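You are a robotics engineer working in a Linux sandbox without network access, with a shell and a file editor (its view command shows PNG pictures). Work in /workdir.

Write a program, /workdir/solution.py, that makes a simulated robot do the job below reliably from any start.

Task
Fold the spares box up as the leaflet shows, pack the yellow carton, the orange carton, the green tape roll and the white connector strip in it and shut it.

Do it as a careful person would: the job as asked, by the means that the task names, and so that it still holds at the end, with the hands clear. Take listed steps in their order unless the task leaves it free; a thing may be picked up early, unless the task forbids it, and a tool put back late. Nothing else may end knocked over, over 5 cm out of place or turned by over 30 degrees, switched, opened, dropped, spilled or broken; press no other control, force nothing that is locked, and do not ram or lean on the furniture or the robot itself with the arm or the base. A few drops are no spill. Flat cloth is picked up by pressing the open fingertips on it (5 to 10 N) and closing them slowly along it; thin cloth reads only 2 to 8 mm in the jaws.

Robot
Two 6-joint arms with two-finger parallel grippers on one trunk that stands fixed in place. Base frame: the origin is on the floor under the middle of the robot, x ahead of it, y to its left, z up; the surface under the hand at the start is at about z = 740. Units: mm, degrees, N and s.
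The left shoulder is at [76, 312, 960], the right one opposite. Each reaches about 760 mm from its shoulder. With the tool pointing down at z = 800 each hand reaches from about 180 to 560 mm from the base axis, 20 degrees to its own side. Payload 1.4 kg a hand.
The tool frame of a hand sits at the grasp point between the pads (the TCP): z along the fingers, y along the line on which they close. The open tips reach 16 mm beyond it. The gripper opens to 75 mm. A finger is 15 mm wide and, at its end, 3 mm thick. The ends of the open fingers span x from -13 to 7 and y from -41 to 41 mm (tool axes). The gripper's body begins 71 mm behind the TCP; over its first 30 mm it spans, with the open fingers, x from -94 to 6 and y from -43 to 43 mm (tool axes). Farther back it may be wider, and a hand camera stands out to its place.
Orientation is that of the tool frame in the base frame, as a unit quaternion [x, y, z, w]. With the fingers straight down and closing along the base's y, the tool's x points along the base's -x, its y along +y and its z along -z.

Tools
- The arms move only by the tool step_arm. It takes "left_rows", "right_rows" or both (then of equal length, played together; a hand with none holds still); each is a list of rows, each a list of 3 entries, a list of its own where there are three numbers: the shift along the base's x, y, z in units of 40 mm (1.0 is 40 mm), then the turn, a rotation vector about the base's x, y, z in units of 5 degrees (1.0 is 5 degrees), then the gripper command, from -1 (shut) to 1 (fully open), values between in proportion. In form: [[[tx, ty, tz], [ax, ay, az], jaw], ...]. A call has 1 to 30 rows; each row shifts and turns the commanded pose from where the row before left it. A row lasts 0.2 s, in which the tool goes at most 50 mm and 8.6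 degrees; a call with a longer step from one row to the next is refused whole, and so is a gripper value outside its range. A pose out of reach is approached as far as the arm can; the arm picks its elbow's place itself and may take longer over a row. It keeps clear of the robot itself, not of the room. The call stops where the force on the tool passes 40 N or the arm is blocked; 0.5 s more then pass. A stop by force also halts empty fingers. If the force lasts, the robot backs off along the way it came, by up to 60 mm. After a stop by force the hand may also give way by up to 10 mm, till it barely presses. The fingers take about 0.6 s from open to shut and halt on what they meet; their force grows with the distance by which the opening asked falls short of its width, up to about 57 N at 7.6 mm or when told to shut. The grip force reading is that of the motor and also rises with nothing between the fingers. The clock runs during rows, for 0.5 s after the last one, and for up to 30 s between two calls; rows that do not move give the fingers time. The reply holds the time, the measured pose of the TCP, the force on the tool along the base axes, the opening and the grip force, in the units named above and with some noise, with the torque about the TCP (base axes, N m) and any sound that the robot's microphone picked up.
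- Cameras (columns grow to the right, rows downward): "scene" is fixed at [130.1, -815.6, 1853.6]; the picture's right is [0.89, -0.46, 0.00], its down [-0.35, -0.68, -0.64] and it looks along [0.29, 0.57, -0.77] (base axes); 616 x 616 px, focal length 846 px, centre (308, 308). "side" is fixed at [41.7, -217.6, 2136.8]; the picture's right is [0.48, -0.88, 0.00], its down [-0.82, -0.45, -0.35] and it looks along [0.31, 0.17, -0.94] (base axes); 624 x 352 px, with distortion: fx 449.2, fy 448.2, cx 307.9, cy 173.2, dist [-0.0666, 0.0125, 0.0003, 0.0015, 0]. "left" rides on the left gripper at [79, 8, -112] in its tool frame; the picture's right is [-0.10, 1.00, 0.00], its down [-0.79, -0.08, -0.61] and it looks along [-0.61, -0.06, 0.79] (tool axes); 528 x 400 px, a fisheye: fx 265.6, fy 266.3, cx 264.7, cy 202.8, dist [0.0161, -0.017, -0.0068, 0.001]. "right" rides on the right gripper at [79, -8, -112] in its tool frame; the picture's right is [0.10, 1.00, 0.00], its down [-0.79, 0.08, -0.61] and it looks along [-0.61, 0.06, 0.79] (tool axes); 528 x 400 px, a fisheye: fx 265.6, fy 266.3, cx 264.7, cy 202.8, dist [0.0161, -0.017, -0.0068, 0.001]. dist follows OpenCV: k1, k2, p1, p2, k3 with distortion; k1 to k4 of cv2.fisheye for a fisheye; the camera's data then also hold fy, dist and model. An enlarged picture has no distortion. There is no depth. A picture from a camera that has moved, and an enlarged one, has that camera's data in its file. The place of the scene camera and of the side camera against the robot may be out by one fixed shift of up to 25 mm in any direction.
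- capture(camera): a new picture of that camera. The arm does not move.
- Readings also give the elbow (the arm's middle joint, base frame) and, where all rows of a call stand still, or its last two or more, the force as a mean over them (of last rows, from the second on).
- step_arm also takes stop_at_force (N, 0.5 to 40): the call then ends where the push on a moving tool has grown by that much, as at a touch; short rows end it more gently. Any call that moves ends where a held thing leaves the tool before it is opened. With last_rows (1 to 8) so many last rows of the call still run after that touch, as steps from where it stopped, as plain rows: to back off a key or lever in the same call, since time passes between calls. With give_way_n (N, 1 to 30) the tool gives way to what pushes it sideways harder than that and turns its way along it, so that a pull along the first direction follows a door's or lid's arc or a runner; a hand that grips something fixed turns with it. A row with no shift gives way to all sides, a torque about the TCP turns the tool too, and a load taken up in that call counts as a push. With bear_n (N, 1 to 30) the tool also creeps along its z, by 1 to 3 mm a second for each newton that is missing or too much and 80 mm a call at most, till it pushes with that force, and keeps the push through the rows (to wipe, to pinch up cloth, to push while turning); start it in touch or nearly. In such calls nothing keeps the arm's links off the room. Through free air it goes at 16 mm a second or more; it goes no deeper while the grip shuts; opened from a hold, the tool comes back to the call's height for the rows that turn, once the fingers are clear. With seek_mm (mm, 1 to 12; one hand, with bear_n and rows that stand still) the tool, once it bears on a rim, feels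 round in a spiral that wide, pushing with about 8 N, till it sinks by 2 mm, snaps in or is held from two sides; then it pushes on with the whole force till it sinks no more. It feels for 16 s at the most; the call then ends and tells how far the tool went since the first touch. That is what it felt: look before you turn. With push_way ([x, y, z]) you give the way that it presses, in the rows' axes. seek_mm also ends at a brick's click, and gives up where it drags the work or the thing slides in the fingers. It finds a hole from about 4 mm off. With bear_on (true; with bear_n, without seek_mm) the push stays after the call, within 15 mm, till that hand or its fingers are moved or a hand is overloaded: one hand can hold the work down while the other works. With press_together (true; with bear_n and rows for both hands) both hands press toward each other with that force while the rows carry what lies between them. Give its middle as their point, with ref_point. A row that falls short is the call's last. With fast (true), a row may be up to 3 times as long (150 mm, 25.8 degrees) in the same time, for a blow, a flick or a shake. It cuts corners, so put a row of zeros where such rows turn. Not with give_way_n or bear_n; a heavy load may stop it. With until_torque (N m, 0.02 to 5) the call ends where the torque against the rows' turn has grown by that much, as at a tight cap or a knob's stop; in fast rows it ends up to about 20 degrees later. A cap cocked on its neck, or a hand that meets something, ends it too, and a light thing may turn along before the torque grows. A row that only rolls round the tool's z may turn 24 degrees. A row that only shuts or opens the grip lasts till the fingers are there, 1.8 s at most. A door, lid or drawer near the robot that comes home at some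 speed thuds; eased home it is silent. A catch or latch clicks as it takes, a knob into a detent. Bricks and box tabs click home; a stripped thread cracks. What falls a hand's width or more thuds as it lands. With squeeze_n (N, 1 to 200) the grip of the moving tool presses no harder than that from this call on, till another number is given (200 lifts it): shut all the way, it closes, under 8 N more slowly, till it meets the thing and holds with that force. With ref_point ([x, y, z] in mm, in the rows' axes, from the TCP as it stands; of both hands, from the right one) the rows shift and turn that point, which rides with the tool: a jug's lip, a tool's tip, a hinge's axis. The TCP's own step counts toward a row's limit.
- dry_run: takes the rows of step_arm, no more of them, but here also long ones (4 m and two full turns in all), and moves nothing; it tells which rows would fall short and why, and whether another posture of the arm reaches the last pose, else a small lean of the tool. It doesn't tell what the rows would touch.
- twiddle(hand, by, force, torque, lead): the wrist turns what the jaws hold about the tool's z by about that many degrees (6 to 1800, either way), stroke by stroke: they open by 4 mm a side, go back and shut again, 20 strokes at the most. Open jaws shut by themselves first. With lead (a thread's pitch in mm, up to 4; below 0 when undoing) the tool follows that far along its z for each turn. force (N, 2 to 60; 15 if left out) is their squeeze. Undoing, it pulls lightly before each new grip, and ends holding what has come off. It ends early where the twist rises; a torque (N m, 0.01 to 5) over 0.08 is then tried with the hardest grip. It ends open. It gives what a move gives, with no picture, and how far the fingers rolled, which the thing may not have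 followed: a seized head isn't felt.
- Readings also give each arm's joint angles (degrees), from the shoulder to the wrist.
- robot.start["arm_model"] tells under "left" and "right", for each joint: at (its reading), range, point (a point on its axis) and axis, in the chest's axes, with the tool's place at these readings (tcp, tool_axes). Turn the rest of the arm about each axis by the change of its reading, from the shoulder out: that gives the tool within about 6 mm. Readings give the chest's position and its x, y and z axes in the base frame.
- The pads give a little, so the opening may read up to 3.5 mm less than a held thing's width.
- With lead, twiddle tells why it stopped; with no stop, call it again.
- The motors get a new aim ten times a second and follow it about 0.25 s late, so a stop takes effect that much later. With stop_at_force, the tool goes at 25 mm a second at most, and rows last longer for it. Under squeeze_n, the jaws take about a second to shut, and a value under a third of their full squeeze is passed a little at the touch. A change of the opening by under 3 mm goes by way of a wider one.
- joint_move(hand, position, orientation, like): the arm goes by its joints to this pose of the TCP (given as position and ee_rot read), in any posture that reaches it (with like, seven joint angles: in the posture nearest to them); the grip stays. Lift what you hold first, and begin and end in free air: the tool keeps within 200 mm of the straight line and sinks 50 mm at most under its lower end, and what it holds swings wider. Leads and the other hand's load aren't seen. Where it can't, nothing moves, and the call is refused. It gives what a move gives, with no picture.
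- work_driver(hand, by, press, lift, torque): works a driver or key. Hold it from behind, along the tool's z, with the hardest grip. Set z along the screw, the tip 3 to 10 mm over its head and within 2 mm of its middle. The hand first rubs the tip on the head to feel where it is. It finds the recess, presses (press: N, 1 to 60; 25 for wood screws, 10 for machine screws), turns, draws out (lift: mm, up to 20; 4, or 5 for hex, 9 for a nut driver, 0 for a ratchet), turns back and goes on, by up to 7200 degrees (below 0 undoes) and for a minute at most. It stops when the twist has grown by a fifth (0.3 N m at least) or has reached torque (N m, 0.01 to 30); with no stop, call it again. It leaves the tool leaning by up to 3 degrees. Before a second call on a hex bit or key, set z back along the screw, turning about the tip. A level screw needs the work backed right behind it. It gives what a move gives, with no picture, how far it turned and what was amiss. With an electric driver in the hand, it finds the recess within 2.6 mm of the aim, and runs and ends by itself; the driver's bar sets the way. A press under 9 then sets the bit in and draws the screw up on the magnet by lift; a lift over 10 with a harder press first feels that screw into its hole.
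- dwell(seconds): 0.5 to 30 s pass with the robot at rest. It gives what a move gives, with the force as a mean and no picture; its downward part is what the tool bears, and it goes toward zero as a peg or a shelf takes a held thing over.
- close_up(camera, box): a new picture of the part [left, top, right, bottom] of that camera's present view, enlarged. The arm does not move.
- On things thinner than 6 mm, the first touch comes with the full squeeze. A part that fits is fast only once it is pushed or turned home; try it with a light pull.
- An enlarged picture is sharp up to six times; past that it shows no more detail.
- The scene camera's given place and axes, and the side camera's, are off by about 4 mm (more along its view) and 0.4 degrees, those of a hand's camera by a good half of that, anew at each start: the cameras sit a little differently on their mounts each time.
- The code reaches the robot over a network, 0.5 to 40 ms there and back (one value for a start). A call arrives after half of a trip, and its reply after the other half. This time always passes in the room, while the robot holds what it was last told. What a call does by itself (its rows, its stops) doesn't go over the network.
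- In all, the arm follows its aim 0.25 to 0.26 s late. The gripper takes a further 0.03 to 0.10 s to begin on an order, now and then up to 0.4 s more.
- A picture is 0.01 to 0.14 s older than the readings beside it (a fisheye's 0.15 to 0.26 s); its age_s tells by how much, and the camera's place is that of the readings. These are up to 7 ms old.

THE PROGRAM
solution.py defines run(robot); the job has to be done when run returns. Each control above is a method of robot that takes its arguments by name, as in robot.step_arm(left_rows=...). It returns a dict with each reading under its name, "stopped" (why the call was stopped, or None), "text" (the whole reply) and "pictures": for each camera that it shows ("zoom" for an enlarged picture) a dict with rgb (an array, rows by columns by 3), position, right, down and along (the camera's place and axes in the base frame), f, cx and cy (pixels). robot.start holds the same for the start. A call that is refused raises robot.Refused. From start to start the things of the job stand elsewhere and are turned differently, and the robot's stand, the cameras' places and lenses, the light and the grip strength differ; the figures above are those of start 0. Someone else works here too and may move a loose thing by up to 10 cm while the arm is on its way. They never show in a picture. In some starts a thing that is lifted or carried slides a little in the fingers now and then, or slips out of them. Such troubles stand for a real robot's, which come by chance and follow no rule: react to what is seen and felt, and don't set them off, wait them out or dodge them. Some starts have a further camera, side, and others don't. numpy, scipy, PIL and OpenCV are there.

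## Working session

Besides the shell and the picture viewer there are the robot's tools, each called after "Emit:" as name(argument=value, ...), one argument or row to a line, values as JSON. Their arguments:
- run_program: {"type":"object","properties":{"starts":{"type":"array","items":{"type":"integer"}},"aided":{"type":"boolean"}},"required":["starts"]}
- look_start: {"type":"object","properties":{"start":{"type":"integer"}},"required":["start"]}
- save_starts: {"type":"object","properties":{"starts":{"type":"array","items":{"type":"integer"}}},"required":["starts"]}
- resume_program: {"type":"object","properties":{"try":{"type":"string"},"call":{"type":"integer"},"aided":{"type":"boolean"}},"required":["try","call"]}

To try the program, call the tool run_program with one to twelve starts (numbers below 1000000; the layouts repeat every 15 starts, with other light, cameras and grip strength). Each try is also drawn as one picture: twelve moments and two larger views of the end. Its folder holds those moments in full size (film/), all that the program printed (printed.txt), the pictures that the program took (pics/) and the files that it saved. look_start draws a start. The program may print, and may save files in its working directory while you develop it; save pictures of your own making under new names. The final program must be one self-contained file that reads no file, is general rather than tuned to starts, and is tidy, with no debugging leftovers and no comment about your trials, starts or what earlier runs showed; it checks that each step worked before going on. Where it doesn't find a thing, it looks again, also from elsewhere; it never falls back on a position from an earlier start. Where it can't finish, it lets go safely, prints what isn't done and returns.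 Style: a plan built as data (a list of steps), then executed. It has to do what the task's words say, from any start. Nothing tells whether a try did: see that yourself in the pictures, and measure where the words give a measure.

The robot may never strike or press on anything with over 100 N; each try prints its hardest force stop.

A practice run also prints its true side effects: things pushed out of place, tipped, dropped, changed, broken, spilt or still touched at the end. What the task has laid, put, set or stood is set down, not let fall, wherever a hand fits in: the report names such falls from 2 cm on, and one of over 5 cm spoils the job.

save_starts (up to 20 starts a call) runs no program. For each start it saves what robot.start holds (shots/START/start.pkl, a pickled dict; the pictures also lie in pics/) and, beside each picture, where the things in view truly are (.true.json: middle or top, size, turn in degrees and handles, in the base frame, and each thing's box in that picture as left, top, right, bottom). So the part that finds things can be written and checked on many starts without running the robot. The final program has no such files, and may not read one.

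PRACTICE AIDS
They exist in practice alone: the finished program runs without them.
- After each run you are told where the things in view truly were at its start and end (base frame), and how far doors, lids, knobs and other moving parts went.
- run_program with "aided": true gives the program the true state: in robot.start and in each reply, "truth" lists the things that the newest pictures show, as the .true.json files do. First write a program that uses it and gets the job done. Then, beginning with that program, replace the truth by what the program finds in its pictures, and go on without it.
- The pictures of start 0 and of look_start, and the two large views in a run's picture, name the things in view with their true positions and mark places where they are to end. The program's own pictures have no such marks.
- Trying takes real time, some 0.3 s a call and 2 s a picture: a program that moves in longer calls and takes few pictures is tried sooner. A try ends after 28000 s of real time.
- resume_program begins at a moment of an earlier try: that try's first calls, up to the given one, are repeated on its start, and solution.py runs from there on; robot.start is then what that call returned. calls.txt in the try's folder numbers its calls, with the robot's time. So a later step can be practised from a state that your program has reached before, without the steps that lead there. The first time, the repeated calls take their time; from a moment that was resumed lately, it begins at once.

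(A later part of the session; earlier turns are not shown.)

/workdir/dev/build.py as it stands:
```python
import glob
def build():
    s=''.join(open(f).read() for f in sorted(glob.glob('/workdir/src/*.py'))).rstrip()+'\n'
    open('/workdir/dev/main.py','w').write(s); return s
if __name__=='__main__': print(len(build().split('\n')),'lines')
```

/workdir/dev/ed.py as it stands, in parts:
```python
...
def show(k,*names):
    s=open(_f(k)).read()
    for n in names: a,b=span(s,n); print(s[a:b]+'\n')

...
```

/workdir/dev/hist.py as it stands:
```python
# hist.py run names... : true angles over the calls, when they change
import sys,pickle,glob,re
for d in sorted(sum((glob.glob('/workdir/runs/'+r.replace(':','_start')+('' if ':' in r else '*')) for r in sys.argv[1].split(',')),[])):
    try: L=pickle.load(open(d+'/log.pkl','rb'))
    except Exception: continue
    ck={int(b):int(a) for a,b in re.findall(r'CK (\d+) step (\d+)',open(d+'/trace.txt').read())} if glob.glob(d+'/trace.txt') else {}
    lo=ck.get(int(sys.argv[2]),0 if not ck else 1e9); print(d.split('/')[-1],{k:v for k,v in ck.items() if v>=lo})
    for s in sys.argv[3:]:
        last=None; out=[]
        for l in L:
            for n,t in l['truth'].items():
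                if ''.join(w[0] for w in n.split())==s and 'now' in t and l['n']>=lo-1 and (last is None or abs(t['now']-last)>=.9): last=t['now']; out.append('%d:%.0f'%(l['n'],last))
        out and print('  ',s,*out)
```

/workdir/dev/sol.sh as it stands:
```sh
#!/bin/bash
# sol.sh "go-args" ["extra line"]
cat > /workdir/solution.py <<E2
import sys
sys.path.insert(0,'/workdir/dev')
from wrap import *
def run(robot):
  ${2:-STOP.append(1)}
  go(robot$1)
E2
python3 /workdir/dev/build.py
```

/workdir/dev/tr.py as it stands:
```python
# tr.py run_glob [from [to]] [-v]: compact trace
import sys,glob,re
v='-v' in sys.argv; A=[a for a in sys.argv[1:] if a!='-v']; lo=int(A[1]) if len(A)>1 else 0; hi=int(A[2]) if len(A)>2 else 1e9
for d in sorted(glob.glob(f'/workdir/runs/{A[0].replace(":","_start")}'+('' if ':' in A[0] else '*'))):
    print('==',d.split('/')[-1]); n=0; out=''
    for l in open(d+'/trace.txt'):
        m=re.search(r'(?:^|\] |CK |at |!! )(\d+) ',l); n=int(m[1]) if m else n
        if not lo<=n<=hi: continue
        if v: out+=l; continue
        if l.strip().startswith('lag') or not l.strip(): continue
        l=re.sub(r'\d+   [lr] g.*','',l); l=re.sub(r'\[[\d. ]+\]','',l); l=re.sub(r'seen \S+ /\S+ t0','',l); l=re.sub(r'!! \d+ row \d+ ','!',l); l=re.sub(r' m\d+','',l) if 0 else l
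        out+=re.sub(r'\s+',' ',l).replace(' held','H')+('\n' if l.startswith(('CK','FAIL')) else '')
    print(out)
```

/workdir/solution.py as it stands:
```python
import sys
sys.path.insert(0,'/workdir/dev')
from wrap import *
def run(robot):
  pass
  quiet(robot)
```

```bash
cd /workdir; cat src/45*; cd dev; python3 hist.py 118,119 6 llw rlw | grep -v '^1' | cut -c1-120
```

```text
# ---------------------------------------------------------------- the table and the spares

CELL = 5
GRID = np.stack(np.meshgrid(np.arange(150, 901, CELL), np.arange(-750, 651, CELL), TABLE,
                            indexing='ij'), -1)[:, :, 0]

# The colour tests take the tones of a View; glare makes a colour lighter and paler.
Spare = namedtuple('Spare', 'size round coloured')
SPARES = {
    'yellow carton': Spare((52, 34, 19), False, lambda warm, blue, light:
                           (abs(warm - 0.33) < 0.19) & (blue - 0.5 * light.clip(0) < -0.5)),
    'orange carton': Spare((58, 30, 18), False, lambda warm, blue, light:
                           (abs(warm + 0.55 * light.clip(-0.1) - 0.92) < 0.26) & (blue < 0.5 * light)
                           & (3 * warm + blue > 0.9) & ((warm > 0.55) | (blue > -0.06))),
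    'green tape roll': Spare((47, 47, 19), True, lambda warm, blue, light:
                             (warm < 0.05) & (blue < -0.05) & (warm + blue - 0.3 * light.clip(0) < -0.27)),
    'white connector strip': Spare((60, 20, 17), False, lambda warm, blue, light:
                                   (abs(warm - 0.21) < 0.1) & (abs(blue - 0.08) < 0.12) & (light > -0.45))}


def spare_rim(name, place, inset=0):
    """Points round the foot of a spare that lies at the place."""
    spare, angles = SPARES[name], np.arange(16) * np.pi / 8
    rim = np.c_[np.cos(angles), np.sin(angles), 0 * angles]
    if not spare.round:
        rim /= abs(rim).max(1)[:, None]
    return at_place(rim * (np.divide(spare.size, 2) - inset), place) + TABLE * UP


def spare_balls(name, place):
    radius = SPARES[name].size[2] / 2
    return np.c_[spare_rim(name, place, radius) + radius * UP, [radius] * 16]


def _overlap(view, blob, name, place):
    """How well the outline of a blob agrees with that of a spare at the place, from 0 to 1."""
    rim = spare_rim(name, place)
    hull = cv2.convexHull(view.project(np.vstack([rim, rim + SPARES[name].size[2] * UP])).astype('f4'))
    common = cv2.intersectConvexConvex(hull, blob)[0]
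    return common / (cv2.contourArea(hull) + cv2.contourArea(blob) - common)


def _patches(view, name):
    """Outlines of the spare's colour, and of whatever lies on the mat and has much of that colour."""
    small = np.ones((3, 3), 'u1')
    coloured = SPARES[name].coloured(view.warm, view.blue, view.light) & (view.clear > 0)
    mask, with_shade = (cv2.morphologyEx((coloured & (view.light > least)).astype('u1'), cv2.MORPH_OPEN, small)
                        for least in (-1, -2))
    parts, _ = ndimage.label(ndimage.binary_erosion(~view.mat, small))
    share = np.bincount(parts.ravel(), mask.ravel()) / np.bincount(parts.ravel()).clip(1)
    closed, with_shade = (cv2.morphologyEx(image, cv2.MORPH_CLOSE, small, iterations=2) for image in (mask, with_shade))
    for image in (mask, closed, ndimage.binary_propagation(mask, mask=with_shade), (share > 0.2)[parts]):
        yield from cv2.findContours(image.astype('u1'), cv2.RETR_EXTERNAL, cv2.CHAIN_APPROX_SIMPLE)[0]


def find_spare(view, name):
    """Each place at which the picture shows the spare, after how well it is seen there."""
    spare = SPARES[name]
    cells = view.project(GRID + spare.size[2] / 2 * UP)
    for contour in _patches(view, name):
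        hull = cv2.convexHull(contour)
        if cv2.contourArea(hull) < 120:
            continue
        filled = cv2.fillPoly(np.zeros(view.mat.shape, 'u1'), [hull], 1)
        covered = GRID[view.sample(filled, cells) > 0.5, :2].astype('f4')
        if (not 0.5 < len(covered) * CELL ** 2 / spare.size[0] / spare.size[1] < 3
                or filled[2:-2, 2:-2].sum() < filled.sum()):
            continue
        round_it = cv2.dilate(filled, np.ones((13, 13), 'u1')) > cv2.dilate(filled, np.ones((5, 5), 'u1'))
        ground = (view.mat | view.card)[round_it].mean()
        if ground < 0.3 or view.clear[round_it].mean() < 0.85:
            continue
        middle, sides, angle = cv2.minAreaRect(covered)
        blob = cv2.convexHull((hull + [(-0.5, 0), (0.5, 0), (0, -0.5), (0, 0.5)]).reshape(-1, 2).astype('f4'))
        start = np.array([*middle, angle + 90 * (sides[1] > sides[0])])
        fit = optimize.minimize(lambda place: -_overlap(view, blob, name, place), start, method='Nelder-Mead',
                                options={'initial_simplex': start + np.eye(4, 3) * (4, 4, 15),
                                         'xatol': 0.2, 'fatol': 0.002})
        if -fit.fun > 0.7:
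            yield (-fit.fun - 0.7) * math.sqrt(cv2.contourArea(blob)) * min(1, ground / 0.3 - 1), fit.x


class Table:
    """Where the table ends, and what stands on it apart from the things of the job."""

    LAYER = 10

    def __init__(self, views, rims):
        mats = [ndimage.binary_opening(view.mat, iterations=2).astype('f4') for view in views]
        free = np.array([sum(view.sample(mat, view.project(GRID + height * UP)) for view, mat in zip(views, mats))
                         > 0.5 for height in range(0, 301, self.LAYER)])
        own = np.zeros(GRID.shape[:2], 'u1')
        for rim in rims:
            cv2.fillPoly(own, [self._cells(rim)[:, ::-1].copy()], 1)
        parts, _ = ndimage.label(ndimage.binary_opening(free[0], iterations=2) | ndimage.binary_dilation(own))
        mat = free[0] & np.isin(parts, parts[own > 0])
        top = cv2.fillPoly(np.zeros_like(own), [cv2.convexHull(cv2.findNonZero(mat.astype('u1')))], 1)
        self.depth = CELL * (ndimage.distance_transform_edt(top) - ndimage.distance_transform_edt(1 - top) - 2)
        unknown = (self.depth >= 15) & ~ndimage.binary_dilation(own, iterations=3)
        free[0] = ~ndimage.binary_opening(unknown & ~free[0])
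        free = np.logical_or.accumulate(free)
        free[:4] &= ~(unknown & self._small_things(views))
        self.room = ndimage.distance_transform_edt(free, (self.LAYER, CELL, CELL)).clip(0, 255).astype('u1')

    @staticmethod
    def _small_things(views):
        """Small islands in the smooth mat, since shiny things take on its colour."""
        covered, disc = True, cv2.getStructuringElement(cv2.MORPH_ELLIPSE, (21, 21))
        for view in views:
            smooth = cv2.morphologyEx(view.light, cv2.MORPH_GRADIENT, np.ones((3, 3), 'u1')) < 0.17
            bare = cv2.morphologyEx(cv2.medianBlur((view.mat & smooth).astype('u1'), 3), cv2.MORPH_OPEN, disc)
            covered &= view.sample(bare, view.project(GRID + 8 * UP)) < 0.5
        parts, _ = ndimage.label(ndimage.binary_opening(covered))
        return np.bincount(parts.ravel())[parts] < 100

    @staticmethod
    def _cells(points):
        cells = np.rint((points[:, :2] - GRID[0, 0, :2]) / CELL).astype('i4')
        return np.clip(cells, 0, np.array(GRID.shape[:2], 'i4') - 1)

    def margin(self, points):
        """How far the points are inside the table's edge at least."""
        return self.depth[tuple(self._cells(points).T)].min(initial=999)

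    def clearance(self, balls):
        layers = np.clip(np.rint((balls[:, 2] - TABLE) / self.LAYER).astype(int), 0, len(self.room) - 1)
        return (self.room[(layers, *self._cells(balls).T)] - balls[:, 3]).min() - 8
   llw 356:0 375:12 394:26 407:79 425:104 1050:102
   rlw 356:0 455:32 480:63 507:90 526:95
   llw 324:0 419:16 432:49 454:87 474:99 750:98
   rlw 324:1 346:32 364:60 387:92
   llw 343:0 364:32 377:80 419:102
   rlw 343:0 493:21 504:65 525:85 544:104
   llw 970:0 991:32 1010:60 1032:88 1059:95
   rlw 970:0 1075:16 1087:62 1108:87 1128:102 1394:101
   llw 314:0 341:13 353:49 375:92 746:91
   rlw 314:0 353:1 407:31 425:59 449:93 746:92
   llw 349:1 374:13 385:34 399:66 420:91 786:89
   rlw 349:0 385:1 456:23 481:58 501:91
   llw 287:0 307:12 324:24 334:66 355:93 667:92
   rlw 287:1 408:32 426:58 446:85 469:104 727:102
   llw 360:0 380:12 394:20 409:38 423:66 446:93 710:92
   rlw 360:0 477:33 495:62 519:92
   llw 321:0 342:15 354:64 375:98 665:97
   rlw 321:0 354:1 405:32 423:60 441:92
   llw 302:0 322:13 333:47 343:67 364:86 391:104 670:102
   rlw 302:0 333:1 407:32 420:80 446:96
   llw 322:0 342:7 363:37 375:91 633:89
   rlw 322:0 403:21 417:55 442:90 633:89
   llw 389:0 417:13 433:22 445:53 468:93 845:91
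   rlw 389:0 502:31 519:58 536:92 845:90
   llw 365:0 385:12 404:26 416:79 435:103 739:134
   rlw 365:1 465:33 478:80 504:95 739:94
   llw 446:0 485:15 502:24 514:66 532:82 586:98 903:97
   rlw 446:0 468:30 617:58 636:93
   llw 390:1 412:4 434:36 446:80 480:94
   rlw 390:0 496:22 508:56 529:88 548:103 746:102
   llw 408:1 429:10 451:40 464:91
   rlw 408:0 511:16 526:14 557:50 577:78 591:103 819:102
   llw 362:0 440:16 458:29 470:66 490:89 509:99 792:98
   rlw 362:0 383:30 401:58 424:92 792:91
   llw 409:0 500:16 513:67 538:90 724:90
   rlw 409:0 438:34 451:90 484:104 790:102
   llw 375:0 402:12 419:22 431:46 443:66 464:92 886:91 1175:89 1356:88
   rlw 375:0 502:14 531:41 564:66 583:92 886:90 1175:89 1305:88
   llw 316:0 337:13 349:50 371:71 393:78 407:100 681:99
   rlw 316:1 435:31 454:56 477:92 681:90
   llw 327:1 348:5 369:31 382:81 416:101
   rlw 327:0 432:21 443:60 467:89
   llw 328:0 374:13 386:49 407:91 739:90
   rlw 328:0 386:1 440:30 471:55 495:92 739:91
```

```bash
cd /workdir/dev; cp -r ../src /tmp/src_bak9; ./sol.sh ",'119_start83',829,verb={11:[1]}" "STOP.append(1); NCO[0]=1; AT[0]=-20; EACH.update(cam='scene')"; cat ed.py; sed -n 1,60p ../runs/119_start83/calls.txt | head -3; grep -c . ../runs/119_start83/calls.txt; ls ../runs/119_start83/pics | head -5
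```

```text
2135 lines
import re,glob
def _f(k): return glob.glob(f'/workdir/src/{k}*.py')[0] if k[0].isdigit() else f'/workdir/{k}'
def sub(k,old,new):
    f=_f(k); s=open(f).read(); assert s.count(old)==1,(k,s.count(old),old[:60]); open(f,'w').write(s.replace(old,new))
def span(s,name):
    m=list(re.finditer(rf'^( *)(?:@\w+\n *)?(?:def|class) {name}\b',s,re.M)); assert len(m)==1,(name,len(m)); m=m[0]; ind=len(m[1])
    e=re.compile(rf'\n\n+(?= {{0,{ind}}}\S)|\s*\Z').search(s,m.end()); return m.start(),e.start()
def put(k,name,text):
    """replace a def (text='' deletes it)"""
    f=_f(k); s=open(f).read(); a,b=span(s,name); t=text.strip('\n')
    open(f,'w').write(s[:a]+t+s[b:] if t else s[:a].rstrip('\n')+s[b:])
def after(k,name,text):
    f=_f(k); s=open(f).read(); a,b=span(s,name); t=text.strip('\n')
    open(f,'w').write(s[:b]+('\n\n' if t[0]==' ' else '\n\n\n')+t+s[b:])
def show(k,*names):
    s=open(_f(k)).read()
    for n in names: a,b=span(s,n); print(s[a:b]+'\n')

def cut(f,a,b,new):
    import glob; p=glob.glob(f'/workdir/src/{f}*')[0]; s=open(p).read(); i=s.index(a); j=s.index(b,i) if b else len(s); open(p,'w').write(s[:i]+new+s[j:])
1 2.2 s step_arm
2 4.5 s step_arm
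3 8.5 s step_arm
1714
000_left.json
000_left.png
000_right.json
000_right.png
000_scene.json
```

Emit:
resume_program(
  try="119_start83",
  call=829,
  aided=true,
)

```text
start 83: the program ran to its end; ended at 2039 s after 98 calls; force stops 0; side effects: none; picture: runs/120_start83/film.png
truly, at the start (base frame, mm): spares box middle [449.0, -314.0, 741.0], turned -15.0 degrees; yellow carton middle [283.0, 121.0, 749.0], turned -126.0 degrees; spares box inside top [449.0, -312.0, 743.0], turned -15.0 degrees; orange carton middle [642.0, 174.0, 749.0], turned -139.0 degrees; green tape roll middle [619.0, 99.0, 749.0], turned -11.0 degrees; white connector strip middle [515.0, 103.0, 748.0], turned 79.0 degrees; coffee grinder middle [445.0, 465.0, 808.0], turned -90.0 degrees; ring burr middle [305.0, 540.0, 752.0], turned -90.0 degrees; spares box left back ear middle [369.0, -184.0, 741.0], turned to 0.0 degrees (shut 90.0, open 0.0); brass thumb nut middle [305.0, 465.0, 747.0], turned -90.0 degrees; spares box left lid wing middle [405.0, -86.0, 741.0], turned to 0.0 degrees (shut 90.0, open 0.0); rusty burr middle [305.0, 375.0, 755.0], turned -90.0 degrees; spares box left side middle [341.0, -286.0, 741.0], turned to 0.0 degrees (shut 90.0, open 0.0); spares box back wall middle [475.0, -211.0, 741.0], turned to -0.0 degrees (shut 90.0, open 0.0); hopper lid middle [420.0, 625.0, 754.0], turned -90.0 degrees; spares box lid middle [501.0, -114.0, 741.0], turned to 0.0 degrees (shut 90.0, open 0.0)
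truly, at the end (base frame, mm): spares box middle [342.0, -171.0, 741.0], turned -4.0 degrees; yellow carton middle [294.0, -197.0, 752.0], turned 178.0 degrees; spares box inside top [342.0, -170.0, 743.0], turned -4.0 degrees; orange carton middle [366.0, -205.0, 752.0], turned -3.0 degrees; green tape roll middle [378.0, -127.0, 752.0], turned 28.0 degrees; white connector strip middle [300.0, -140.0, 751.0], turned -3.0 degrees; spares box wall top middle [337.0, -250.0, 789.0], turned to 91.9 degrees (shut 90.0, open 0.0); rusty burr middle [305.0, 375.0, 755.0], turned -90.0 degrees; new burr middle [350.0, 305.0, 755.0], turned -90.0 degrees; spares box left front ear middle [279.0, -246.0, 766.0], turned to 89.6 degrees (shut 90.0, open 0.0); spares box front wall middle [336.0, -253.0, 766.0], turned to 89.4 degrees (shut 90.0, open 0.0); spares box inner wall middle [337.0, -246.0, 766.0], turned to 87.2 degrees (shut 90.0, open 0.0); spares box lid flap middle [337.0, -241.0, 763.0], turned to 84.7 degrees (shut 90.0, open 0.0); spares box lid middle [342.0, -164.0, 786.0], turned to 94.9 degrees (shut 90.0, open 0.0); coffee grinder middle [445.0, 465.0, 808.0], turned -90.0 degrees; spares box left side middle [255.0, -166.0, 766.0], turned to 89.7 degrees (shut 90.0, open 0.0)
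truly, parts that move: spares box left back ear turns from 90 (shut) to 0 (open) degrees: 0 at the start, -7.6 to 154.6 on the way, 89.4 at the end; spares box left lid wing turns from 90 (shut) to 0 (open) degrees: 0 at the start, 0 to 154.1 on the way, 90.2 at the end; spares box left side turns from 90 (shut) to 0 (open) degrees: 0 at the start, -0.1 to 139.7 on the way, 89.7 at the end; spares box back wall turns from 90 (shut) to 0 (open) degrees: -0 at the start, -2.3 to 90.8 on the way, 87.5 at the end; spares box lid turns from 90 (shut) to 0 (open) degrees: 0 at the start, -1.5 to 95 on the way, 94.9 at the end; spares box left front ear turns from 90 (shut) to 0 (open) degrees: -0 at the start, -7.3 to 138.9 on the way, 89.6 at the end; spares box front wall turns from 90 (shut) to 0 (open) degrees: -0 at the start, -0.2 to 90.5 on the way, 89.4 at the end; spares box wall top turns from 90 (shut) to 0 (open) degrees: -0 at the start, -1.1 to 93 on the way, 91.9 at the end
[l bw m27] 836 @-78,60 g0/44 d-3,-1,-4 F0,0,0 l11 lf60
842 @-78,52 g0/44 d-3,0,-4 F0,0,-12 l11 lf60
844 @246,60 g0/42 d-3,0,-1 F0,0,0 l11 lf60
846 @127,48 g0/42 d-3,3,-4 F0,0,0 bw39 l22
848 @127,48 g0/42 d-3,3,-4 F0,0,0 bw39 l22
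850 @118,55 g0/41 d0,6,-9 F0,-1,0 bw44 l18
852 @108,61 g0/42 d0,3,-5 F0,-1,1 bw58 l18
854 @96,65 g0/42 d-1,2,-3 F0,-2,2 bw72 l18
856 @85,67 g0/42 d-1,-2,6 F0,-2,2 bw85 l19
858 @73,66 g0/42 d-2,0,3 F0,-2,1 bw91 l30
861 @125,53 g22/0 d2,-1,-1 F0,0,0 bw50 l14
863 @108,61 g22/0 d-1,1,-5 F0,0,0 bw64 l14
865 @95,65 g22/0 d0,1,-2 F0,0,1 bw76 l14
867 @81,67 g22/0 d-1,2,-1 F0,0,1 bw88 l15
869 @72,66 g22/0 d-1,5,-1 F0,-1,1 bw91 l24
871 @72,66 g22/0 d-1,4,-1 F0,-2,0 bw91 l26
873 @73,66 g22/0 d-3,1,-1 F0,-2,0 bw91 l26
875 @70,68 g27/0 d-1,5,-2 F1,-3,0 bw91 l28
877 @67,68 g33/0 d-1,6,-3 F1,-5,0 bw91 l35
879 @63,69 g38/0 d0,7,-3 F1,-6,-1 bw91 l40 lf59
881 @60,68 g43/0 d2,-4,4 F1,-6,-1 bw91 l49 lf59
883 @51,71 g58/0 d3,-4,5 F0,-5,-1 bw91 l53 lf59
885 @42,72 g74/0 d2,-4,4 F0,-4,-1 bw91 l59 lf59
887 @43,72 g74/1 d3,-3,2 F0,0,-2 bw91 l60 lf59
890 @-102,165 g40/0 d-3,2,0 F0,0,0 bw91 l61 lf59
893 @-73,125 g40/0 d0,-3,-1 F0,0,0 bw91 l61 lf59
898 @-72,98 g40/0 d-4,-3,-3 F0,0,0 bw90 l66 lf64
900 @38,70 g74/0 d7,1,2 F0,0,0 bw91 l67 lf65
902 @-63,95 g40/1 d-3,-6,-3 F0,0,0 bw90 l67 lf79
904 @-52,91 g40/2 d-2,-8,-3 F0,1,1 bw85 l76 lf80
906 @-46,86 g40/2 d-2,-12,-3 F0,2,1 bw86 l77 lf87
908 @-49,77 g40/2 d-1,-7,-1 F0,4,1 bw86 l80 lf90
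910 @-50,64 g40/2 d0,-1,-1 F1,5,0 bw87 l87 lf100
912 @-56,51 g40/2 d0,1,0 F1,5,0 bw87 l88 lf100
914 @55,55 g52/2 d2,6,-2 F0,0,-4 bw87 l88 lf93
916 @-64,90 g23/0 d-5,1,-2 F0,0,0 bw87 l88 lf90
918 @-64,51 g23/0 d-4,1,-7 F0,0,-7 bw88 l95 lf85
921 @112,94 g52/0 d-2,1,-6 F0,0,0 bw88 l95 lf85
923 @-64,110 g22/0 d-3,0,-2 F0,0,0 bw88 l95 lf85
923   l g0/0N(-3,0,-4) l11 lf60 | g0/0N(-3,0,-1) l11 lf60 | g0/0N(-3,3,-4) bw39 l22 | g0/42N(-1,-1,3)F0,-2,1 bw91 l32 | g22/0N(2,-1,-1) bw50 l14 | g22/0N(-1,4,-1)F0,-2,0 bw91 l26 | g74/0N(2,-4,4)F0,-4,-1 bw91 l59 lf59 | g74/0N(3,-3,2) bw91 l60 lf59 | g40/0N(-2,3,0) bw91 l61 lf59 | g40/0N(-4,-3,-3) bw90 l66 lf64 | g74/0N(7,1,2) bw91 l67 lf65 | g40/0N(0,1,0)F1,5,0 bw87 l88 lf100 | g52/0N(2,6,-2) bw87 l88 lf93 | g23/0N(-5,1,-2) bw87 l88 lf90 | g22/0N(-4,1,-7) bw88 l95 lf85 | g52/0N(-2,1,-6) bw88 l95 lf85 | g22/0N(-3,0,-2) bw88 l95 lf85
926 seen 353,-173,-4 /342,-171,-4 t0 bw=79/? l=103/95 lf=85/85 [102.8 103.4]
CK 926 step 11
CK 927 step 12
```

```bash
cd /workdir/dev; for d in ../runs/118_* ../runs/119_*; do echo -n "${d: -11} "; grep -m1 -oE 'g[0-9]+/[0-9]+N[^|]*\| [^|]*\| [^|]*\| [^|]*F[^|]*lf[0-9]+[^|]*\| g[0-9]+/[0-9]N[^|]*\| g2[23][^|]*\| [^|]*\|' $d/trace.txt | sed -E 's/g[0-9]+\/[0-9]+N//g' | cut -d'|' -f3- ; done; cat ../src/30*| sed -n 1,60p
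```

```text
118_start60  (9,1,5) bw90 l64 lf65 | (0,2,-3)F1,3,0 bw87 l85 lf101 | (3,5,1) bw87 l84 lf98 | (-3,3,-2) bw87 l85 lf91 | (-5,-1,-6) bw88 l94 lf85 |
118_start61  (6,1,1) bw88 l66 lf69 | (0,3,2)F1,4,-1 bw86 l81 lf120 | (1,-1,-2) bw86 l81 lf124 | (-2,2,-2) bw86 l80 lf91 | (-5,0,-2) bw87 l94 lf86 |
118_start63 118_start64  (-2,4,0) bw91 l64 lf66 | (1,2,2)F-1,4,0 bw87 l84 lf110 | (-2,8,0) bw87 l84 lf94 | (3,2,-1) bw87 l84 lf91 | (4,-1,-11) bw88 l95 lf85 |
118_start67  (7,0,2) bw90 l63 lf77 | (0,6,2)F1,3,-1 bw86 l80 lf129 | (1,-5,0) bw86 l80 lf134 | (0,3,0) bw86 l82 lf92 | (-4,2,-5) bw88 l95 lf85 |
118_start68  (6,3,2) bw90 l66 lf67 | (0,2,0)F0,4,1 bw86 l84 lf118 | (0,4,-1) bw87 l85 lf116 | (0,1,-4) bw87 l85 lf91 | (0,-1,-3) bw88 l95 lf85 |
118_start69  (4,1,5) bw90 l65 lf67 | (-2,0,1)F0,5,-1 bw87 l87 lf108 | (4,5,1) bw87 l86 lf95 | (-4,3,-7) bw88 l95 lf85 | (-5,2,-4) bw88 l95 lf85 |
118_start70  (4,4,2) bw90 l65 lf68 | (-1,4,2)F1,3,1 bw86 l82 lf117 | (-2,4,-1) bw86 l82 lf115 | (0,2,-2) bw86 l83 lf92 | (-4,-2,-1) bw88 l94 lf85 |
118_start71  (5,3,2) bw90 l65 lf73 | (0,3,1)F2,4,-1 bw87 l84 lf116 | (0,2,1) bw86 l84 lf116 | (-4,1,-1) bw87 l88 lf90 | (-3,1,-1) bw88 l95 lf85 |
118_start72  (9,2,5) bw88 l66 lf70 | (0,5,2)F1,3,0 bw86 l81 lf124 | (4,0,1) bw86 l80 lf126 | (0,3,-2) bw86 l81 lf92 | (-2,2,-4) bw88 l94 lf86 |
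118_start73  (-2,4,2) bw90 l65 lf66 | (-1,1,2)F0,5,0 bw87 l86 lf100 | (-4,12,-2) bw87 l88 lf90 | (2,3,-1) bw88 l95 lf85 | (2,1,-3) bw88 l95 lf85 |
118_start74 119_start75  (3,0,3) bw89 l65 lf68 | (0,3,0)F0,4,-1 bw86 l84 lf112 | (-3,4,-3) bw87 l84 lf106 | (-1,4,1) bw87 l84 lf91 | (-2,1,-2) bw88 l94 lf86 |
119_start77  (5,4,2) bw91 l63 lf78 | (1,8,3)F1,4,-1 bw86 l80 lf125 | (2,-2,2) bw86 l81 lf131 | (0,1,-1) bw86 l81 lf92 | (-5,-2,-2) bw88 l94 lf86 |
119_start78  (1,2,-2) bw90 l68 lf62 | (0,3,3)F-1,5,1 bw87 l85 lf116 | (-4,10,-1) bw87 l85 lf103 | (4,5,-1) bw87 l86 lf91 | (4,2,-7) bw88 l95 lf85 |
119_start79  (-5,3,2) bw90 l65 lf62 | (3,1,0)F-1,5,-1 bw87 l86 lf109 | (-2,8,-2) bw87 l85 lf97 | (4,3,-1) bw87 l86 lf91 | (3,1,-2) bw88 l94 lf86 |
119_start80  (2,5,-2) bw90 l66 lf67 | (-1,3,1)F1,5,0 bw86 l84 lf114 | (0,5,-2) bw87 l85 lf110 | (0,-1,-3) bw87 l86 lf91 | (-3,-3,11) bw87 l89 lf90 |
119_start81  (6,-2,4) bw90 l63 lf69 | (-1,2,-1)F0,4,-1 bw87 l84 lf119 | (1,-1,-1) bw87 l84 lf115 | (1,1,1) bw87 l84 lf92 | (0,-1,-2) bw88 l95 lf85 |
119_start83  (7,1,1) bw91 l66 lf67 | (0,11,4)F0,3,0 bw86 l78 lf131 | (4,-4,2) bw86 l78 lf134 | (-4,1,-3) bw86 l80 lf89 | (-10,-1,29) bw86 l80 lf88 |
119_start85  (3,2,0) bw90 l66 lf68 | (-1,-2,-1)F1,5,-2 bw87 l89 lf99 | (-3,6,-5) bw87 l89 lf104 | (-3,2,1) bw87 l88 lf90 | (-5,-1,-1) bw88 l95 lf85 |
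119_start88  (0,3,-1) bw91 l68 lf65 | (1,1,2)F-1,5,0 bw87 l86 lf104 | (-4,11,-2) bw87 l86 lf94 | (3,3,-3) bw87 l93 lf87 | (3,2,-8) bw88 l95 lf85 |
119_start89  (3,2,4) bw90 l64 lf66 | (-2,0,-2)F1,5,-2 bw87 l85 lf114 | (-1,4,0) bw87 l85 lf104 | (0,2,1) bw87 l85 lf91 | (-1,-1,-5) bw88 l95 lf85 |
# ---------------------------------------------------------------- the blank
# Box frame: the origin lies on the table under the middle of the base, u runs across the
# box, v from the front wall to the lid. A place is (x, y, direction of u).

CARD = 2.8
Panel = namedtuple('Panel', 'parent crease outward outline')


def _mirrored(outline):
    return [(-u, v) for u, v in reversed(outline)]


def _build_panels():
    panels = {}
    for name, parent, crease, outward, half in (
            ('base', None, 0, 1, [(86.5, -81.5), (86.5, 81.5)]),
            ('front wall', 'base', -81.5, -1, [(87.2, -130), (87.2, -81.5)]),
            ('wall top', 'front wall', -130, -1, [(83.7, -137), (83.7, -130)]),
            ('inner wall', 'wall top', -137, -1,
             [(29.8, -182.3), (32.5, -185.3), (62, -185.3), (64.8, -182.3), (80.3, -182.3),
              (83.5, -137)]),
            ('back wall', 'base', 81.5, 1, [(86.5, 81.5), (86.5, 129.7)]),
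            ('lid', 'back wall', 129.7, 1, [(82.7, 129.7), (82.7, 283)]),
            ('lid flap', 'lid', 283, 1, [(77, 283), (66, 322)])):
        panels[name] = Panel(parent, (0, crease), (0, outward), np.array(half + _mirrored(half)))
    for side, s in (('right ', 1), ('left ', -1)):
        for name, parent, (u, v), (du, dv), outline in (
                ('side', 'base', (86.5, 0), (1, 0),
                 [(86.5, -78.5), (134.5, -78.5), (134.5, 78.5), (86.5, 78.5)]),
                ('front ear', side + 'side', (111, -78.3), (0, -1),
                 [(89.3, -78.3), (89.3, -138), (122.3, -138), (132.2, -118.5), (132.2, -78.3)]),
                ('back ear', side + 'side', (111, 78.3), (0, 1),
                 [(89.7, 78.3), (132.6, 78.3), (132.6, 114.5), (122.5, 133.5), (89.7, 133.5)]),
                ('lid wing', 'lid', (81.5, 215), (1, 0),
                 [(81.5, 136), (90, 138), (96.5, 142.5), (102.5, 149), (111, 161), (122, 180),
                  (122, 262), (81.5, 276)])):
            panels[side + name] = Panel(parent, (s * u, v), (s * du, dv),
                                        np.array(outline if s > 0 else _mirrored(outline)))
    return panels


def _half_planes(outline):
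    """Rows (a, b, c) with a u + b v + c <= 0 inside the outline's hull."""
    hull = cv2.convexHull(outline.astype('f4'))[:, 0].astype(float)
    step = np.roll(hull, -1, 0) - hull
    normal = step[:, ::-1] * (1, -1) / np.linalg.norm(step, axis=1)[:, None]
    return np.c_[normal, -(normal * hull).sum(1)]


def _edge_points(spacing=5):
    """Points round the panels: panel number, u, v, direction, and the crease's number if on one."""
    slot = [(29.3, -77.5), (29.3, -73), (65.5, -73), (65.5, -77.5)]
    outlines = [panel.outline.astype('f4') for panel in PANELS.values()]
    rows = []
    for number, outline in [*enumerate(outlines), (0, np.array(slot)), (0, np.array(_mirrored(slot)))]:
        for start, end in zip(outline, np.roll(outline, -1, 0)):
            way, count = (end - start) / length(end - start), int(length(end - start) / spacing)
            for i in range(count):
                point = start + (end - start) * (i + 0.5) / count
                beside = (point[0] + way[1] / 2, point[1] - way[0] / 2)
```

```bash
cd /workdir/dev; python3 - <<'EOF'
import cv2,glob,numpy as np
ims=[]
for n in (898,902,904,906,908,910,912,916):
    f=glob.glob(f'../runs/120_start83/v{n:04d}_s*.jpg')[0]; i=cv2.resize(cv2.imread(f),(380,380)); i=(255*(i/255.)**.7).astype('u1'); cv2.putText(i,str(n),(3,14),0,.5,(0,255,255)); ims.append(i)
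cv2.imwrite('a.png',np.vstack([np.hstack(ims[:4]),np.hstack(ims[4:])]))
EOF
python3 -c "
from ed import *
show('40','Belief')" | grep -vE '^\s*$' | head -230
```

```text
class Belief:
    """Kalman estimate of the blank's place and folds and of the errors of both arms."""
    PLACE, LIFT, ANGLES = slice(0, 3), slice(3, 6), slice(6, 6 + len(PANELS))
    # Rows: joint zero, passing joint error, joint play, sag per N m, camera mount.
    ARM_MEAN = [[0] * 6, [0] * 6, [0.17, 0.12, 0.03, 0.5, 0.45, 0.95],
                [0, 0, 0, 0.9, 0.2, 0.1], [0, 0, 1, 0, 0, 0]]
    ARM_SPREAD = [[0.8, 1.5, 1.5, 2, 2, 2.5], [0.1, 0.15, 0.15, 0.35, 0.35, 0.4],
                  [0.06, 0.06, 0.04, 0.2, 0.15, 0.25], [0.01, 0.08, 0.12, 0.4, 0.3, 0.2],
                  [1.5, 1.5, 2.5, 0.3, 0.3, 0.3]]
    FIRST = {'left': ANGLES.stop, 'right': ANGLES.stop + 30}
    def __init__(self):
        mean, spread = np.ravel(self.ARM_MEAN), np.ravel(self.ARM_SPREAD)
        self.x = np.r_[np.zeros(self.ANGLES.stop), mean, mean]
        self.cov = np.diag(np.r_[15, 15, 4, 0.2, 0.1, 0.1, [0.3] * len(PANELS), spread, spread] ** 2)
        self.seen_at = {hand: np.zeros(6) for hand in SIDE}
        self.heeded = np.ones(len(PANELS), bool)
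    @property
    def place(self):
        return self.x[self.PLACE].copy()
    @property
    def angles(self):
        return self.x[self.ANGLES].copy()
    def angle(self, name):
        return self.x[self.ANGLES][NUMBER[name]]
    def bend(self, name):
        """A panel's angle together with that of the narrow panel that leads to it, if any."""
        return self.angle(name) + (name in ('inner wall', 'lid') and self.angle(PANELS[name].parent))
    def frames(self):
        return panel_frames(self.place, self.angles, self.x[self.LIFT])
    def _reset(self, index, value, spread):
        self.x[index] = value
        self.cov[index, :] = self.cov[:, index] = 0
        self.cov[index, index] = spread ** 2
    def expect_place(self, place, spread):
        for index, scale in enumerate((1, 1, 0.35)):
            self._reset(index, place[index], spread * scale)
        for index, small in zip(range(3, 6), (0.3, 0.2, 0.2)):
            self._reset(index, 0, small)
    def expect_angle(self, name, angle, spread):
        self._reset(self.ANGLES.start + NUMBER[name], angle, spread)
    def _arm(self, hand):
        return self.x[self.FIRST[hand]:][:30].reshape(5, 6)
    @staticmethod
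    def _weight(chain):
        return joint_torques(chain, chain.tip + chain.rot @ (-35, 0, -146), -10 * UP)
    def joint_error(self, hand, chain, way):
        """True joint angles less the motors' readings."""
        zero, passing, play, sag, _ = self._arm(hand)
        return zero + passing - play * way + sag * self._weight(chain)
    def aim(self, view):
        """Give the view its true camera pose."""
        error = self.joint_error(view.hand, forward(view.hand, view.motors), view.way)
        chain = forward(view.hand, view.motors + error)
        mount = self._arm(view.hand)[4]
        view.rot = chain.rot @ turn(mount[3:]) @ view.mount[0]
        view.eye = chain.tip + chain.rot @ (view.mount[1] + mount[:3])
        return chain
    def forget_posture(self, view):
        """The passing joint errors fade as the arm moves on."""
        keep = math.exp(-abs(view.motors - self.seen_at[view.hand]).max() / 25 - 0.05)
        self.seen_at[view.hand] = view.motors
        index = self.FIRST[view.hand] + np.arange(6, 12)
        self.x[index] *= keep
        self.cov[index, :] *= keep
        self.cov[:, index] *= keep
        self.cov[index, index] += (1 - keep ** 2) * np.square(self.ARM_SPREAD[1])
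    def locate(self, views, spread):
        """Search far round the expected place for the one at which the blank covers most card."""
        points = np.vstack([0.85 * rim + 0.15 * rim.mean(0)
                            for rim in rim_points(panel_frames((0, 0, 0), self.angles))])[::3]
        signs = [((view.card - 0.35) * view.clear).astype('f4') for view in views]
        random, best = np.random.default_rng(0), self.place[None]
        for view in views:
            self.aim(view)
        for scatter in (1, 0.5, 0.25, 0.12, 0.06, 0.03):
            guesses = best[random.integers(len(best), size=800)]
            guesses = np.vstack([best, guesses + scatter * spread * random.normal(0, (1, 1, 0.35), (800, 3))])
            moved = np.array([at_place(points, guess) for guess in guesses])
            score = sum(view.sample(sign, view.project(moved)).sum(1) for view, sign in zip(views, signs))
            score -= (((guesses - self.place) * (1, 1, 3) / spread) ** 2).sum(1)
            best = guesses[np.argsort(-score)[:20]]
        self.expect_place((*best[0, :2], wrap(best[0, 2])), 14)
    def outline(self, view):
        """The edge points that should show in the picture."""
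        rots, shifts = frames = self.frames()
        rot, fold = rots[EDGE_PANEL], self.angles[EDGE_CREASE] * (EDGE_CREASE > 0)
        points = np.einsum('nij,nj->ni', rot[:, :, :2], EDGES[:, 1:3]) + shifts[EDGE_PANEL]
        along = np.einsum('nij,nj->ni', rot[:, :, :2], EDGES[:, 3:5])
        outward = np.cross(along, rot[:, :, 2])
        inside = np.sign(((view.eye - points) * rot[:, :, 2]).sum(1))[:, None]
        face = rot[:, :, 2] * inside
        across = np.cross(along, view.eye - points) * inside
        across /= np.linalg.norm(across, axis=1)[:, None] + 1e-9
        breadth, cut = (across * outward).sum(1), -CARD * np.minimum((across * face).sum(1), 0)
        points += CARD / 2 * (face - outward * (np.minimum(fold, 90) / 90)[:, None] * (inside > 0))
        hidden = cast_rays(frames, view.eye, points - 2 * outward, EDGE_PANEL)[0]
        covered, backed = cast_rays(frames, view.eye, points + across * (cut + 2)[:, None], EDGE_PANEL)
        backed |= covered
        bright = (EDGE_CREASE == 0) & (face[:, 2] > 0.55) & (breadth > 0.15) & (~backed | (cut > 0.7))
        kind = np.where(bright, FACE_END, np.where(backed, SHADE, SILHOUETTE))
        points += across * (cut * (kind == SILHOUETTE) * np.where(EDGE_CREASE, 0.5, 1))[:, None]
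        pixels, beyond = view.project(np.array([points, points + across]))
        normals = (view.project(points + along) - pixels)[:, ::-1] * (1, -1)
        normals *= (np.sign(((beyond - pixels) * normals).sum(1))
                    / (np.linalg.norm(normals, axis=1) + 1e-9))[:, None]
        shown = (~hidden & self.heeded[EDGE_PANEL] & ((EDGE_CREASE == 0) | (fold > 40))
                 & ((kind != SHADE) | (breadth > 0.15)) & (view.sample(view.clear, pixels[None])[0] > 0.5))
        worth = np.where(kind == SHADE, 0.5, 1) * np.where(EDGE_CREASE, 1, np.interp(breadth, (0.08, 0.2), (0, 1)))
        return Outline(*(values[shown] for values in (EDGE_PANEL, kind, worth, points, pixels, normals)))
    def _slopes(self, view, chain, outline):
        """How far each outline point moves along its normal for a unit of each unknown."""
        moved = view.project(outline.points + 0.1 * np.eye(3)[:, None])
        pull = ((moved - outline.pixels) * outline.normals).sum(2).T / 0.1
        def about(axes, points):
            axes = np.asarray(axes) * RAD
            return np.cross(outline.points, pull) @ axes.T + pull @ np.cross(points, axes).T
        rots, shifts = self.frames()
        slopes = np.zeros((len(pull), len(self.x)))
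        slopes[:, [0, 1, 3]] = pull
        slopes[:, [4, 5, 2]] = about(np.eye(3), shifts[0])
        axes = [rot @ crease_axis(panel) for rot, panel in zip(rots, PANELS.values())]
        creases = shifts + [rot[:, :2] @ panel.crease for rot, panel in zip(rots, PANELS.values())]
        slopes[:, self.ANGLES] = about(axes, creases) * CARRIED[outline.panel]
        slopes[:, self.ANGLES.start] = 0
        joints = about(chain.axes, chain.points)
        first = self.FIRST[view.hand]
        slopes[:, first:first + 30] = -np.hstack(
            [joints, joints, -joints * view.way, joints * self._weight(chain),
             pull @ chain.rot, about(chain.rot.T, view.eye)])
        return slopes
    def _search(self, view, prior, reach=45):
        """Move to the best of many random guesses, so that the fit starts near the truth."""
        chain, outline = self.aim(view), self.outline(view)
        if len(outline.panel) < 20:
            return
        root = np.linalg.cholesky(self.cov)
        left, size, right = np.linalg.svd(self._slopes(view, chain, outline) @ root, False)
        modes = max(1, int((size > 0.8 * math.sqrt(len(left))).sum()))
        shapes, right = (left * size)[:, :modes], right[:modes]
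        start = right @ np.linalg.solve(root, self.x - prior)
        strength = np.minimum(view.edge_strength(outline, reach) / 0.2, 1)
        strength[outline.kind == SHADE] *= 0.7
        random, rows = np.random.default_rng(0), np.arange(len(left))
        best = np.zeros((1, modes))
        for scatter, blur in ((1.3, 13), (0.6, 9), (0.3, 7), (0.15, 5), (0.07, 3)):
            near = ndimage.uniform_filter1d(ndimage.maximum_filter1d(strength ** 2, blur), blur)
            guesses = best[random.integers(len(best), size=1200)]
            guesses = np.vstack([best, guesses + scatter * random.normal(size=guesses.shape)])
            columns = np.clip(np.rint(2 * (guesses @ shapes.T + reach)), 0, 4 * reach).astype(int)
            score = near[rows, columns].sum(1) - 0.7 * ((guesses + start) ** 2).sum(1)
            best = guesses[np.argsort(-score)[:25]]
        self.x = self.x + root @ right.T @ best[0]
    def _refine(self, view, prior):
        """Fit to the nearest edges; gives the information matrix after the picture."""
        known = total = np.linalg.inv(self.cov)
        for reach in (8, 5, 3, 2):
            chain, outline = self.aim(view), self.outline(view)
            if len(outline.panel) < 20:
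                break
            strength = view.edge_strength(outline, reach)
            steps, rows = np.arange(-reach, reach + 0.1, 0.5), np.arange(len(strength))
            peak = (strength * np.exp(-0.5 * (steps / reach) ** 2))[:, 1:-1].argmax(1) + 1
            before, top, after = (strength[rows, peak + k] for k in (-1, 0, 1))
            offset = steps[peak] + np.clip((after - before) / (2 * top - before - after + 1e-6), -1, 1) / 4
            slopes, offset = self._slopes(view, chain, outline)[top > 0.08], offset[top > 0.08]
            change, trust = np.zeros(len(self.x)), np.array([1, 0.6, 0.2])[outline.kind[top > 0.08]]
            for scale in np.geomspace(reach, max(0.8, reach / 4), 5):
                weight = trust * (1 + ((offset - slopes @ change) / scale) ** 2) ** -2 / (2 * max(scale, 1)) ** 2
                total = known + slopes.T * weight @ slopes
                change = np.linalg.solve(total, slopes.T * weight @ offset - known @ (self.x - prior))
            self.x = self.x + change
        return total
    def support(self, view):
        """For each panel, how many of its edge points are found, and how many should be."""
        self.aim(view)
        outline = self.outline(view)
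        if not len(outline.panel):
            return np.zeros((2, len(PANELS)))
        found = view.edge_strength(outline, 1).max(1) > 0.09
        due = view.sample(view.grey, (outline.pixels - 3 * outline.normals)[None])[0] < 0.5
        due = np.maximum(found, due * np.where(outline.kind == SHADE, 0.4, 1))
        return np.array([np.bincount(outline.panel, outline.worth * counted, len(PANELS))
                         for counted in (found, due)])
    def agreement(self, view):
        """The score less the pixels that show the mat where card should be, or card where none should be."""
        score, drawn = self.score(view), np.zeros(view.card.shape, 'u1')
        for rim in rim_points(self.frames()):
            cv2.fillPoly(drawn, [np.rint(view.project(rim)).astype('i4')], 1)
        return score - 0.004 * np.count_nonzero(np.where(drawn, view.mat, view.card))
    def score(self, view):
        found, due = self.support(view).sum(1)
        return found - 0.35 * due
    def _fit(self, view, prior):
        """The better of two searches, each refined."""
        fits = []
        for _ in range(2):
            self._search(view, prior)
            information = self._refine(view, prior)
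            fits.append((self.score(view), self.x.copy(), information))
            _, best, information = max(fits, key=lambda fit: fit[0])
            self.x = best.copy()
        return information
    def _scan(self, view, expected, step):
        """Try the folds at all the angles that they can have."""
        def merit(angles):
            for name, angle in zip(expected, angles):
                self.expect_angle(name, angle, 4)
            return self.agreement(view) - sum((abs(self.angle(name) - expected[name]) / 8) ** 1.5
                                              for name in expected)
        merit(max([expected.values(), *itertools.product(range(-6, 136, step), repeat=len(expected))], key=merit))
    def update(self, view, loose=(), share=0.5):
        """Take a picture in, with the loose folds at any angle. False if it doesn't match."""
        self.forget_posture(view)
        before, cov = self.x.copy(), self.cov.copy()
        prior = before.copy()
        if loose:
            expected = {name: self.angle(name) for name in loose}
            self.heeded = ~CARRIED[:, [NUMBER[name] for name in loose]].any(1)
            self._fit(view, prior)
            self.heeded[:] = True
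            if len(loose) > 1:
                self._scan(view, expected, 10)
            for name in loose:
                self._scan(view, {name: expected[name]}, 2)
                prior[self.ANGLES][NUMBER[name]] = self.angle(name)
        information = self._fit(view, prior)
        found, due = self.support(view).sum(1)
        matched = found >= 30 and found >= share * due
        if matched:
            cov = np.linalg.inv(information)
```

```bash
cd /workdir/dev; python3 tr.py 119:77 20 275 | cut -c1-2500;  python3 tr.py 119:77 100 262 -v | grep -E '^\[' | cut -c1-420; python3 tr.py 118,119 0 0 >/dev/null; for r in 118 119; do for d in ../runs/${r}_*; do echo -n "${d: -11} "; awk '/step 1$/{exit} {print}' $d/trace.txt | grep -oE ' [lr]s=[-0-9]+/[-0-9?]+' | tr -d '\n'; echo; done; done
```

```text
== 119_start77
26 survey 473,-229,-3 /483,-224,-3 t0 l=0/? {'y': '525,196,173', 'o': '551,124,42', 'g': '406,131,54', 'w': '735,190,180'} CK 26 step 0 
[r ls m96] 44 ls=15/15 [r ls m364] !(right): force 40 N  !(right): theH thing left the tool  61 ls=18/18 [r ls m302] 73 ls=48/48 [r ls m438H] 94 ls=59/59 [r ls m438H] 110 ls=73/73 [r slide 576,-243,11 m19] 123 l=0/? [r ls m438H] 143 ls=73/74 [r ls m416H] 159 ls=76/77 [r slide 588,-259,18 m20] 170 l=0/? [r ls m416H] 192 ls=82/83 [r slide 490,-254,35 m20]  NOFIT 203 203 l=0/? [r rs m163] 224 rs=28/30 [r rs m247] 242 rs=54/55 FAILED at 242 the right side does not stay folded 
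248 rs=54/55 [r rs m446H] 267 rs=83/83 CK 267 step 1 
[r lbe m-20H] 
[r ls m438 held] 108   r g0/40N(26,1,7) ls113 | g0/40N(6,0,1)F0,0,-6 ls123 | g0/40N(0,-1,-2) ls73
[r slide 576,-243,11 m19] 120   r g44/0N(4,1,4) | g2/60N(4,0,2) | g44/0N(7,-1,6)
[r ls m438 held] 140   r g0/46N(16,-1,0) ls118 | g0/46N(3,-1,2)F0,0,-4 ls126 | g0/46N(2,1,-4) ls74
[r ls m416 held] 157   r g0/44N(14,0,1) ls120 | g0/43N(3,1,2)F0,0,-4 ls130 | g0/44N(2,0,-2) ls77
[r slide 588,-259,18 m20] 167   r g44/0N(-5,0,-3) | g2/59N(-2,2,-3) | g44/0N(-4,2,-4)
[r ls m416 held] 189   r g0/41N(16,-2,3) ls131 | g0/40N(8,-2,7)F0,0,-6 ls139 | g0/40N(4,-1,-2) ls83
[r slide 490,-254,35 m20] 200   r g44/0N(-4,1,-3) | g2/59N(-2,0,-4) | g44/0N(-1,0,-2)
[r rs m163] 221   r g51/0N(2,4,-3) rs1 | g45/11N(0,3,-3) rs3 | g45/9N(-5,3,-5) rs8 | g45/17N(-6,4,-6) rs15 | g45/15N(-10,5,-7) rs25 | g44/11N(-8,4,-8) rs60 | g63/0N(8,-2,5) rs30
[r rs m247] 240   r g45/0N(2,3,-4) rs36 | g31/4N(-7,3,-4) rs55 | g31/2N(-11,3,-7) rs60 | g31/2N(-12,4,-8) rs67 | g30/0N(-16,5,-11) rs76 | g30/0N(-9,4,-13) rs104 | g62/0N(4,2,-1) rs55
118_start60  ls=16/16 ls=63/62 ls=79/79 rs=30/31 ls=84/83 rs=61/60 rs=83/83
118_start61  rs=31/30 rs=55/57 rs=84/84 ls=20/21 ls=67/67 ls=83/83
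118_start63  rs=13/16 rs=67/67 rs=84/83 ls=31/33 ls=87/89
118_start64  rs=15/15 rs=51/52 rs=74/75 rs=79/79 rs=80/81 ls=30/30 ls=58/58 ls=82/82
118_start67  rs=28/30 rs=58/58 rs=85/83 ls=15/16 ls=67/67 ls=81/81
118_start68  rs=0/6 rs=34/35 rs=60/59 rs=82/82 ls=21/21 ls=68/67 ls=84/83
118_start69  rs=24/30 rs=58/60 rs=83/84 ls=21/22 ls=80/79
118_start70  rs=30/31 rs=57/57 rs=84/84 ls=20/20 ls=20/20 ls=67/66 ls=87/86
118_start71  rs=4/5 rs=33/34 rs=63/63 rs=82/82 ls=21/20 ls=67/67 ls=80/80
118_start72  ls=14/14 ls=66/66 ls=81/82 rs=30/31 rs=61/60 rs=84/84
118_start73  rs=13/14 rs=24/25 rs=80/79 ls=27/31 ls=61/62 ls=84/84
118_start74  rs=29/30 rs=63/63 rs=83/82 ls=21/21 ls=68/67 ls=83/83
119_start75  ls=3/0 ls=10/10 ls=45/46 ls=66/66 ls=85/85 rs=28/30 rs=55/56 rs=83/83
119_start77  ls=15/15 ls=18/18 ls=48/48 ls=59/59 ls=73/73 ls=73/74 ls=76/77 ls=82/83 rs=28/30 rs=54/55 rs=54/55 rs=83/83
119_start78  rs=14/16 rs=54/56 rs=84/83 ls=31/33 ls=88/89
119_start79  rs=14/16 rs=41/42 rs=67/67 rs=81/82 ls=27/30 ls=54/57 ls=84/85
119_start80  ls=14/14 ls=49/50 ls=78/76 ls=80/79 rs=29/31 rs=54/56 ls=84/84 rs=83/84
119_start81  ls=12/13 ls=48/49 ls=79/80 ls=79/80 rs=-5/7 ls=86/86 rs=37/40 rs=66/66 rs=84/85
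119_start83  rs=-1/0 rs=19/20 rs=41/42 rs=65/66 rs=84/83 ls=2/0 ls=20/20 ls=60/59 ls=83/83
119_start85  rs=29/30 rs=58/58 rs=86/85 ls=20/20 ls=38/39 ls=67/67 ls=88/88
119_start88  rs=14/15 rs=27/28 rs=81/79 ls=27/30 ls=54/56 ls=85/84
119_start89  rs=-1/5 rs=33/34 rs=58/58 rs=85/84 ls=20/20 ls=67/66 ls=84/83
```

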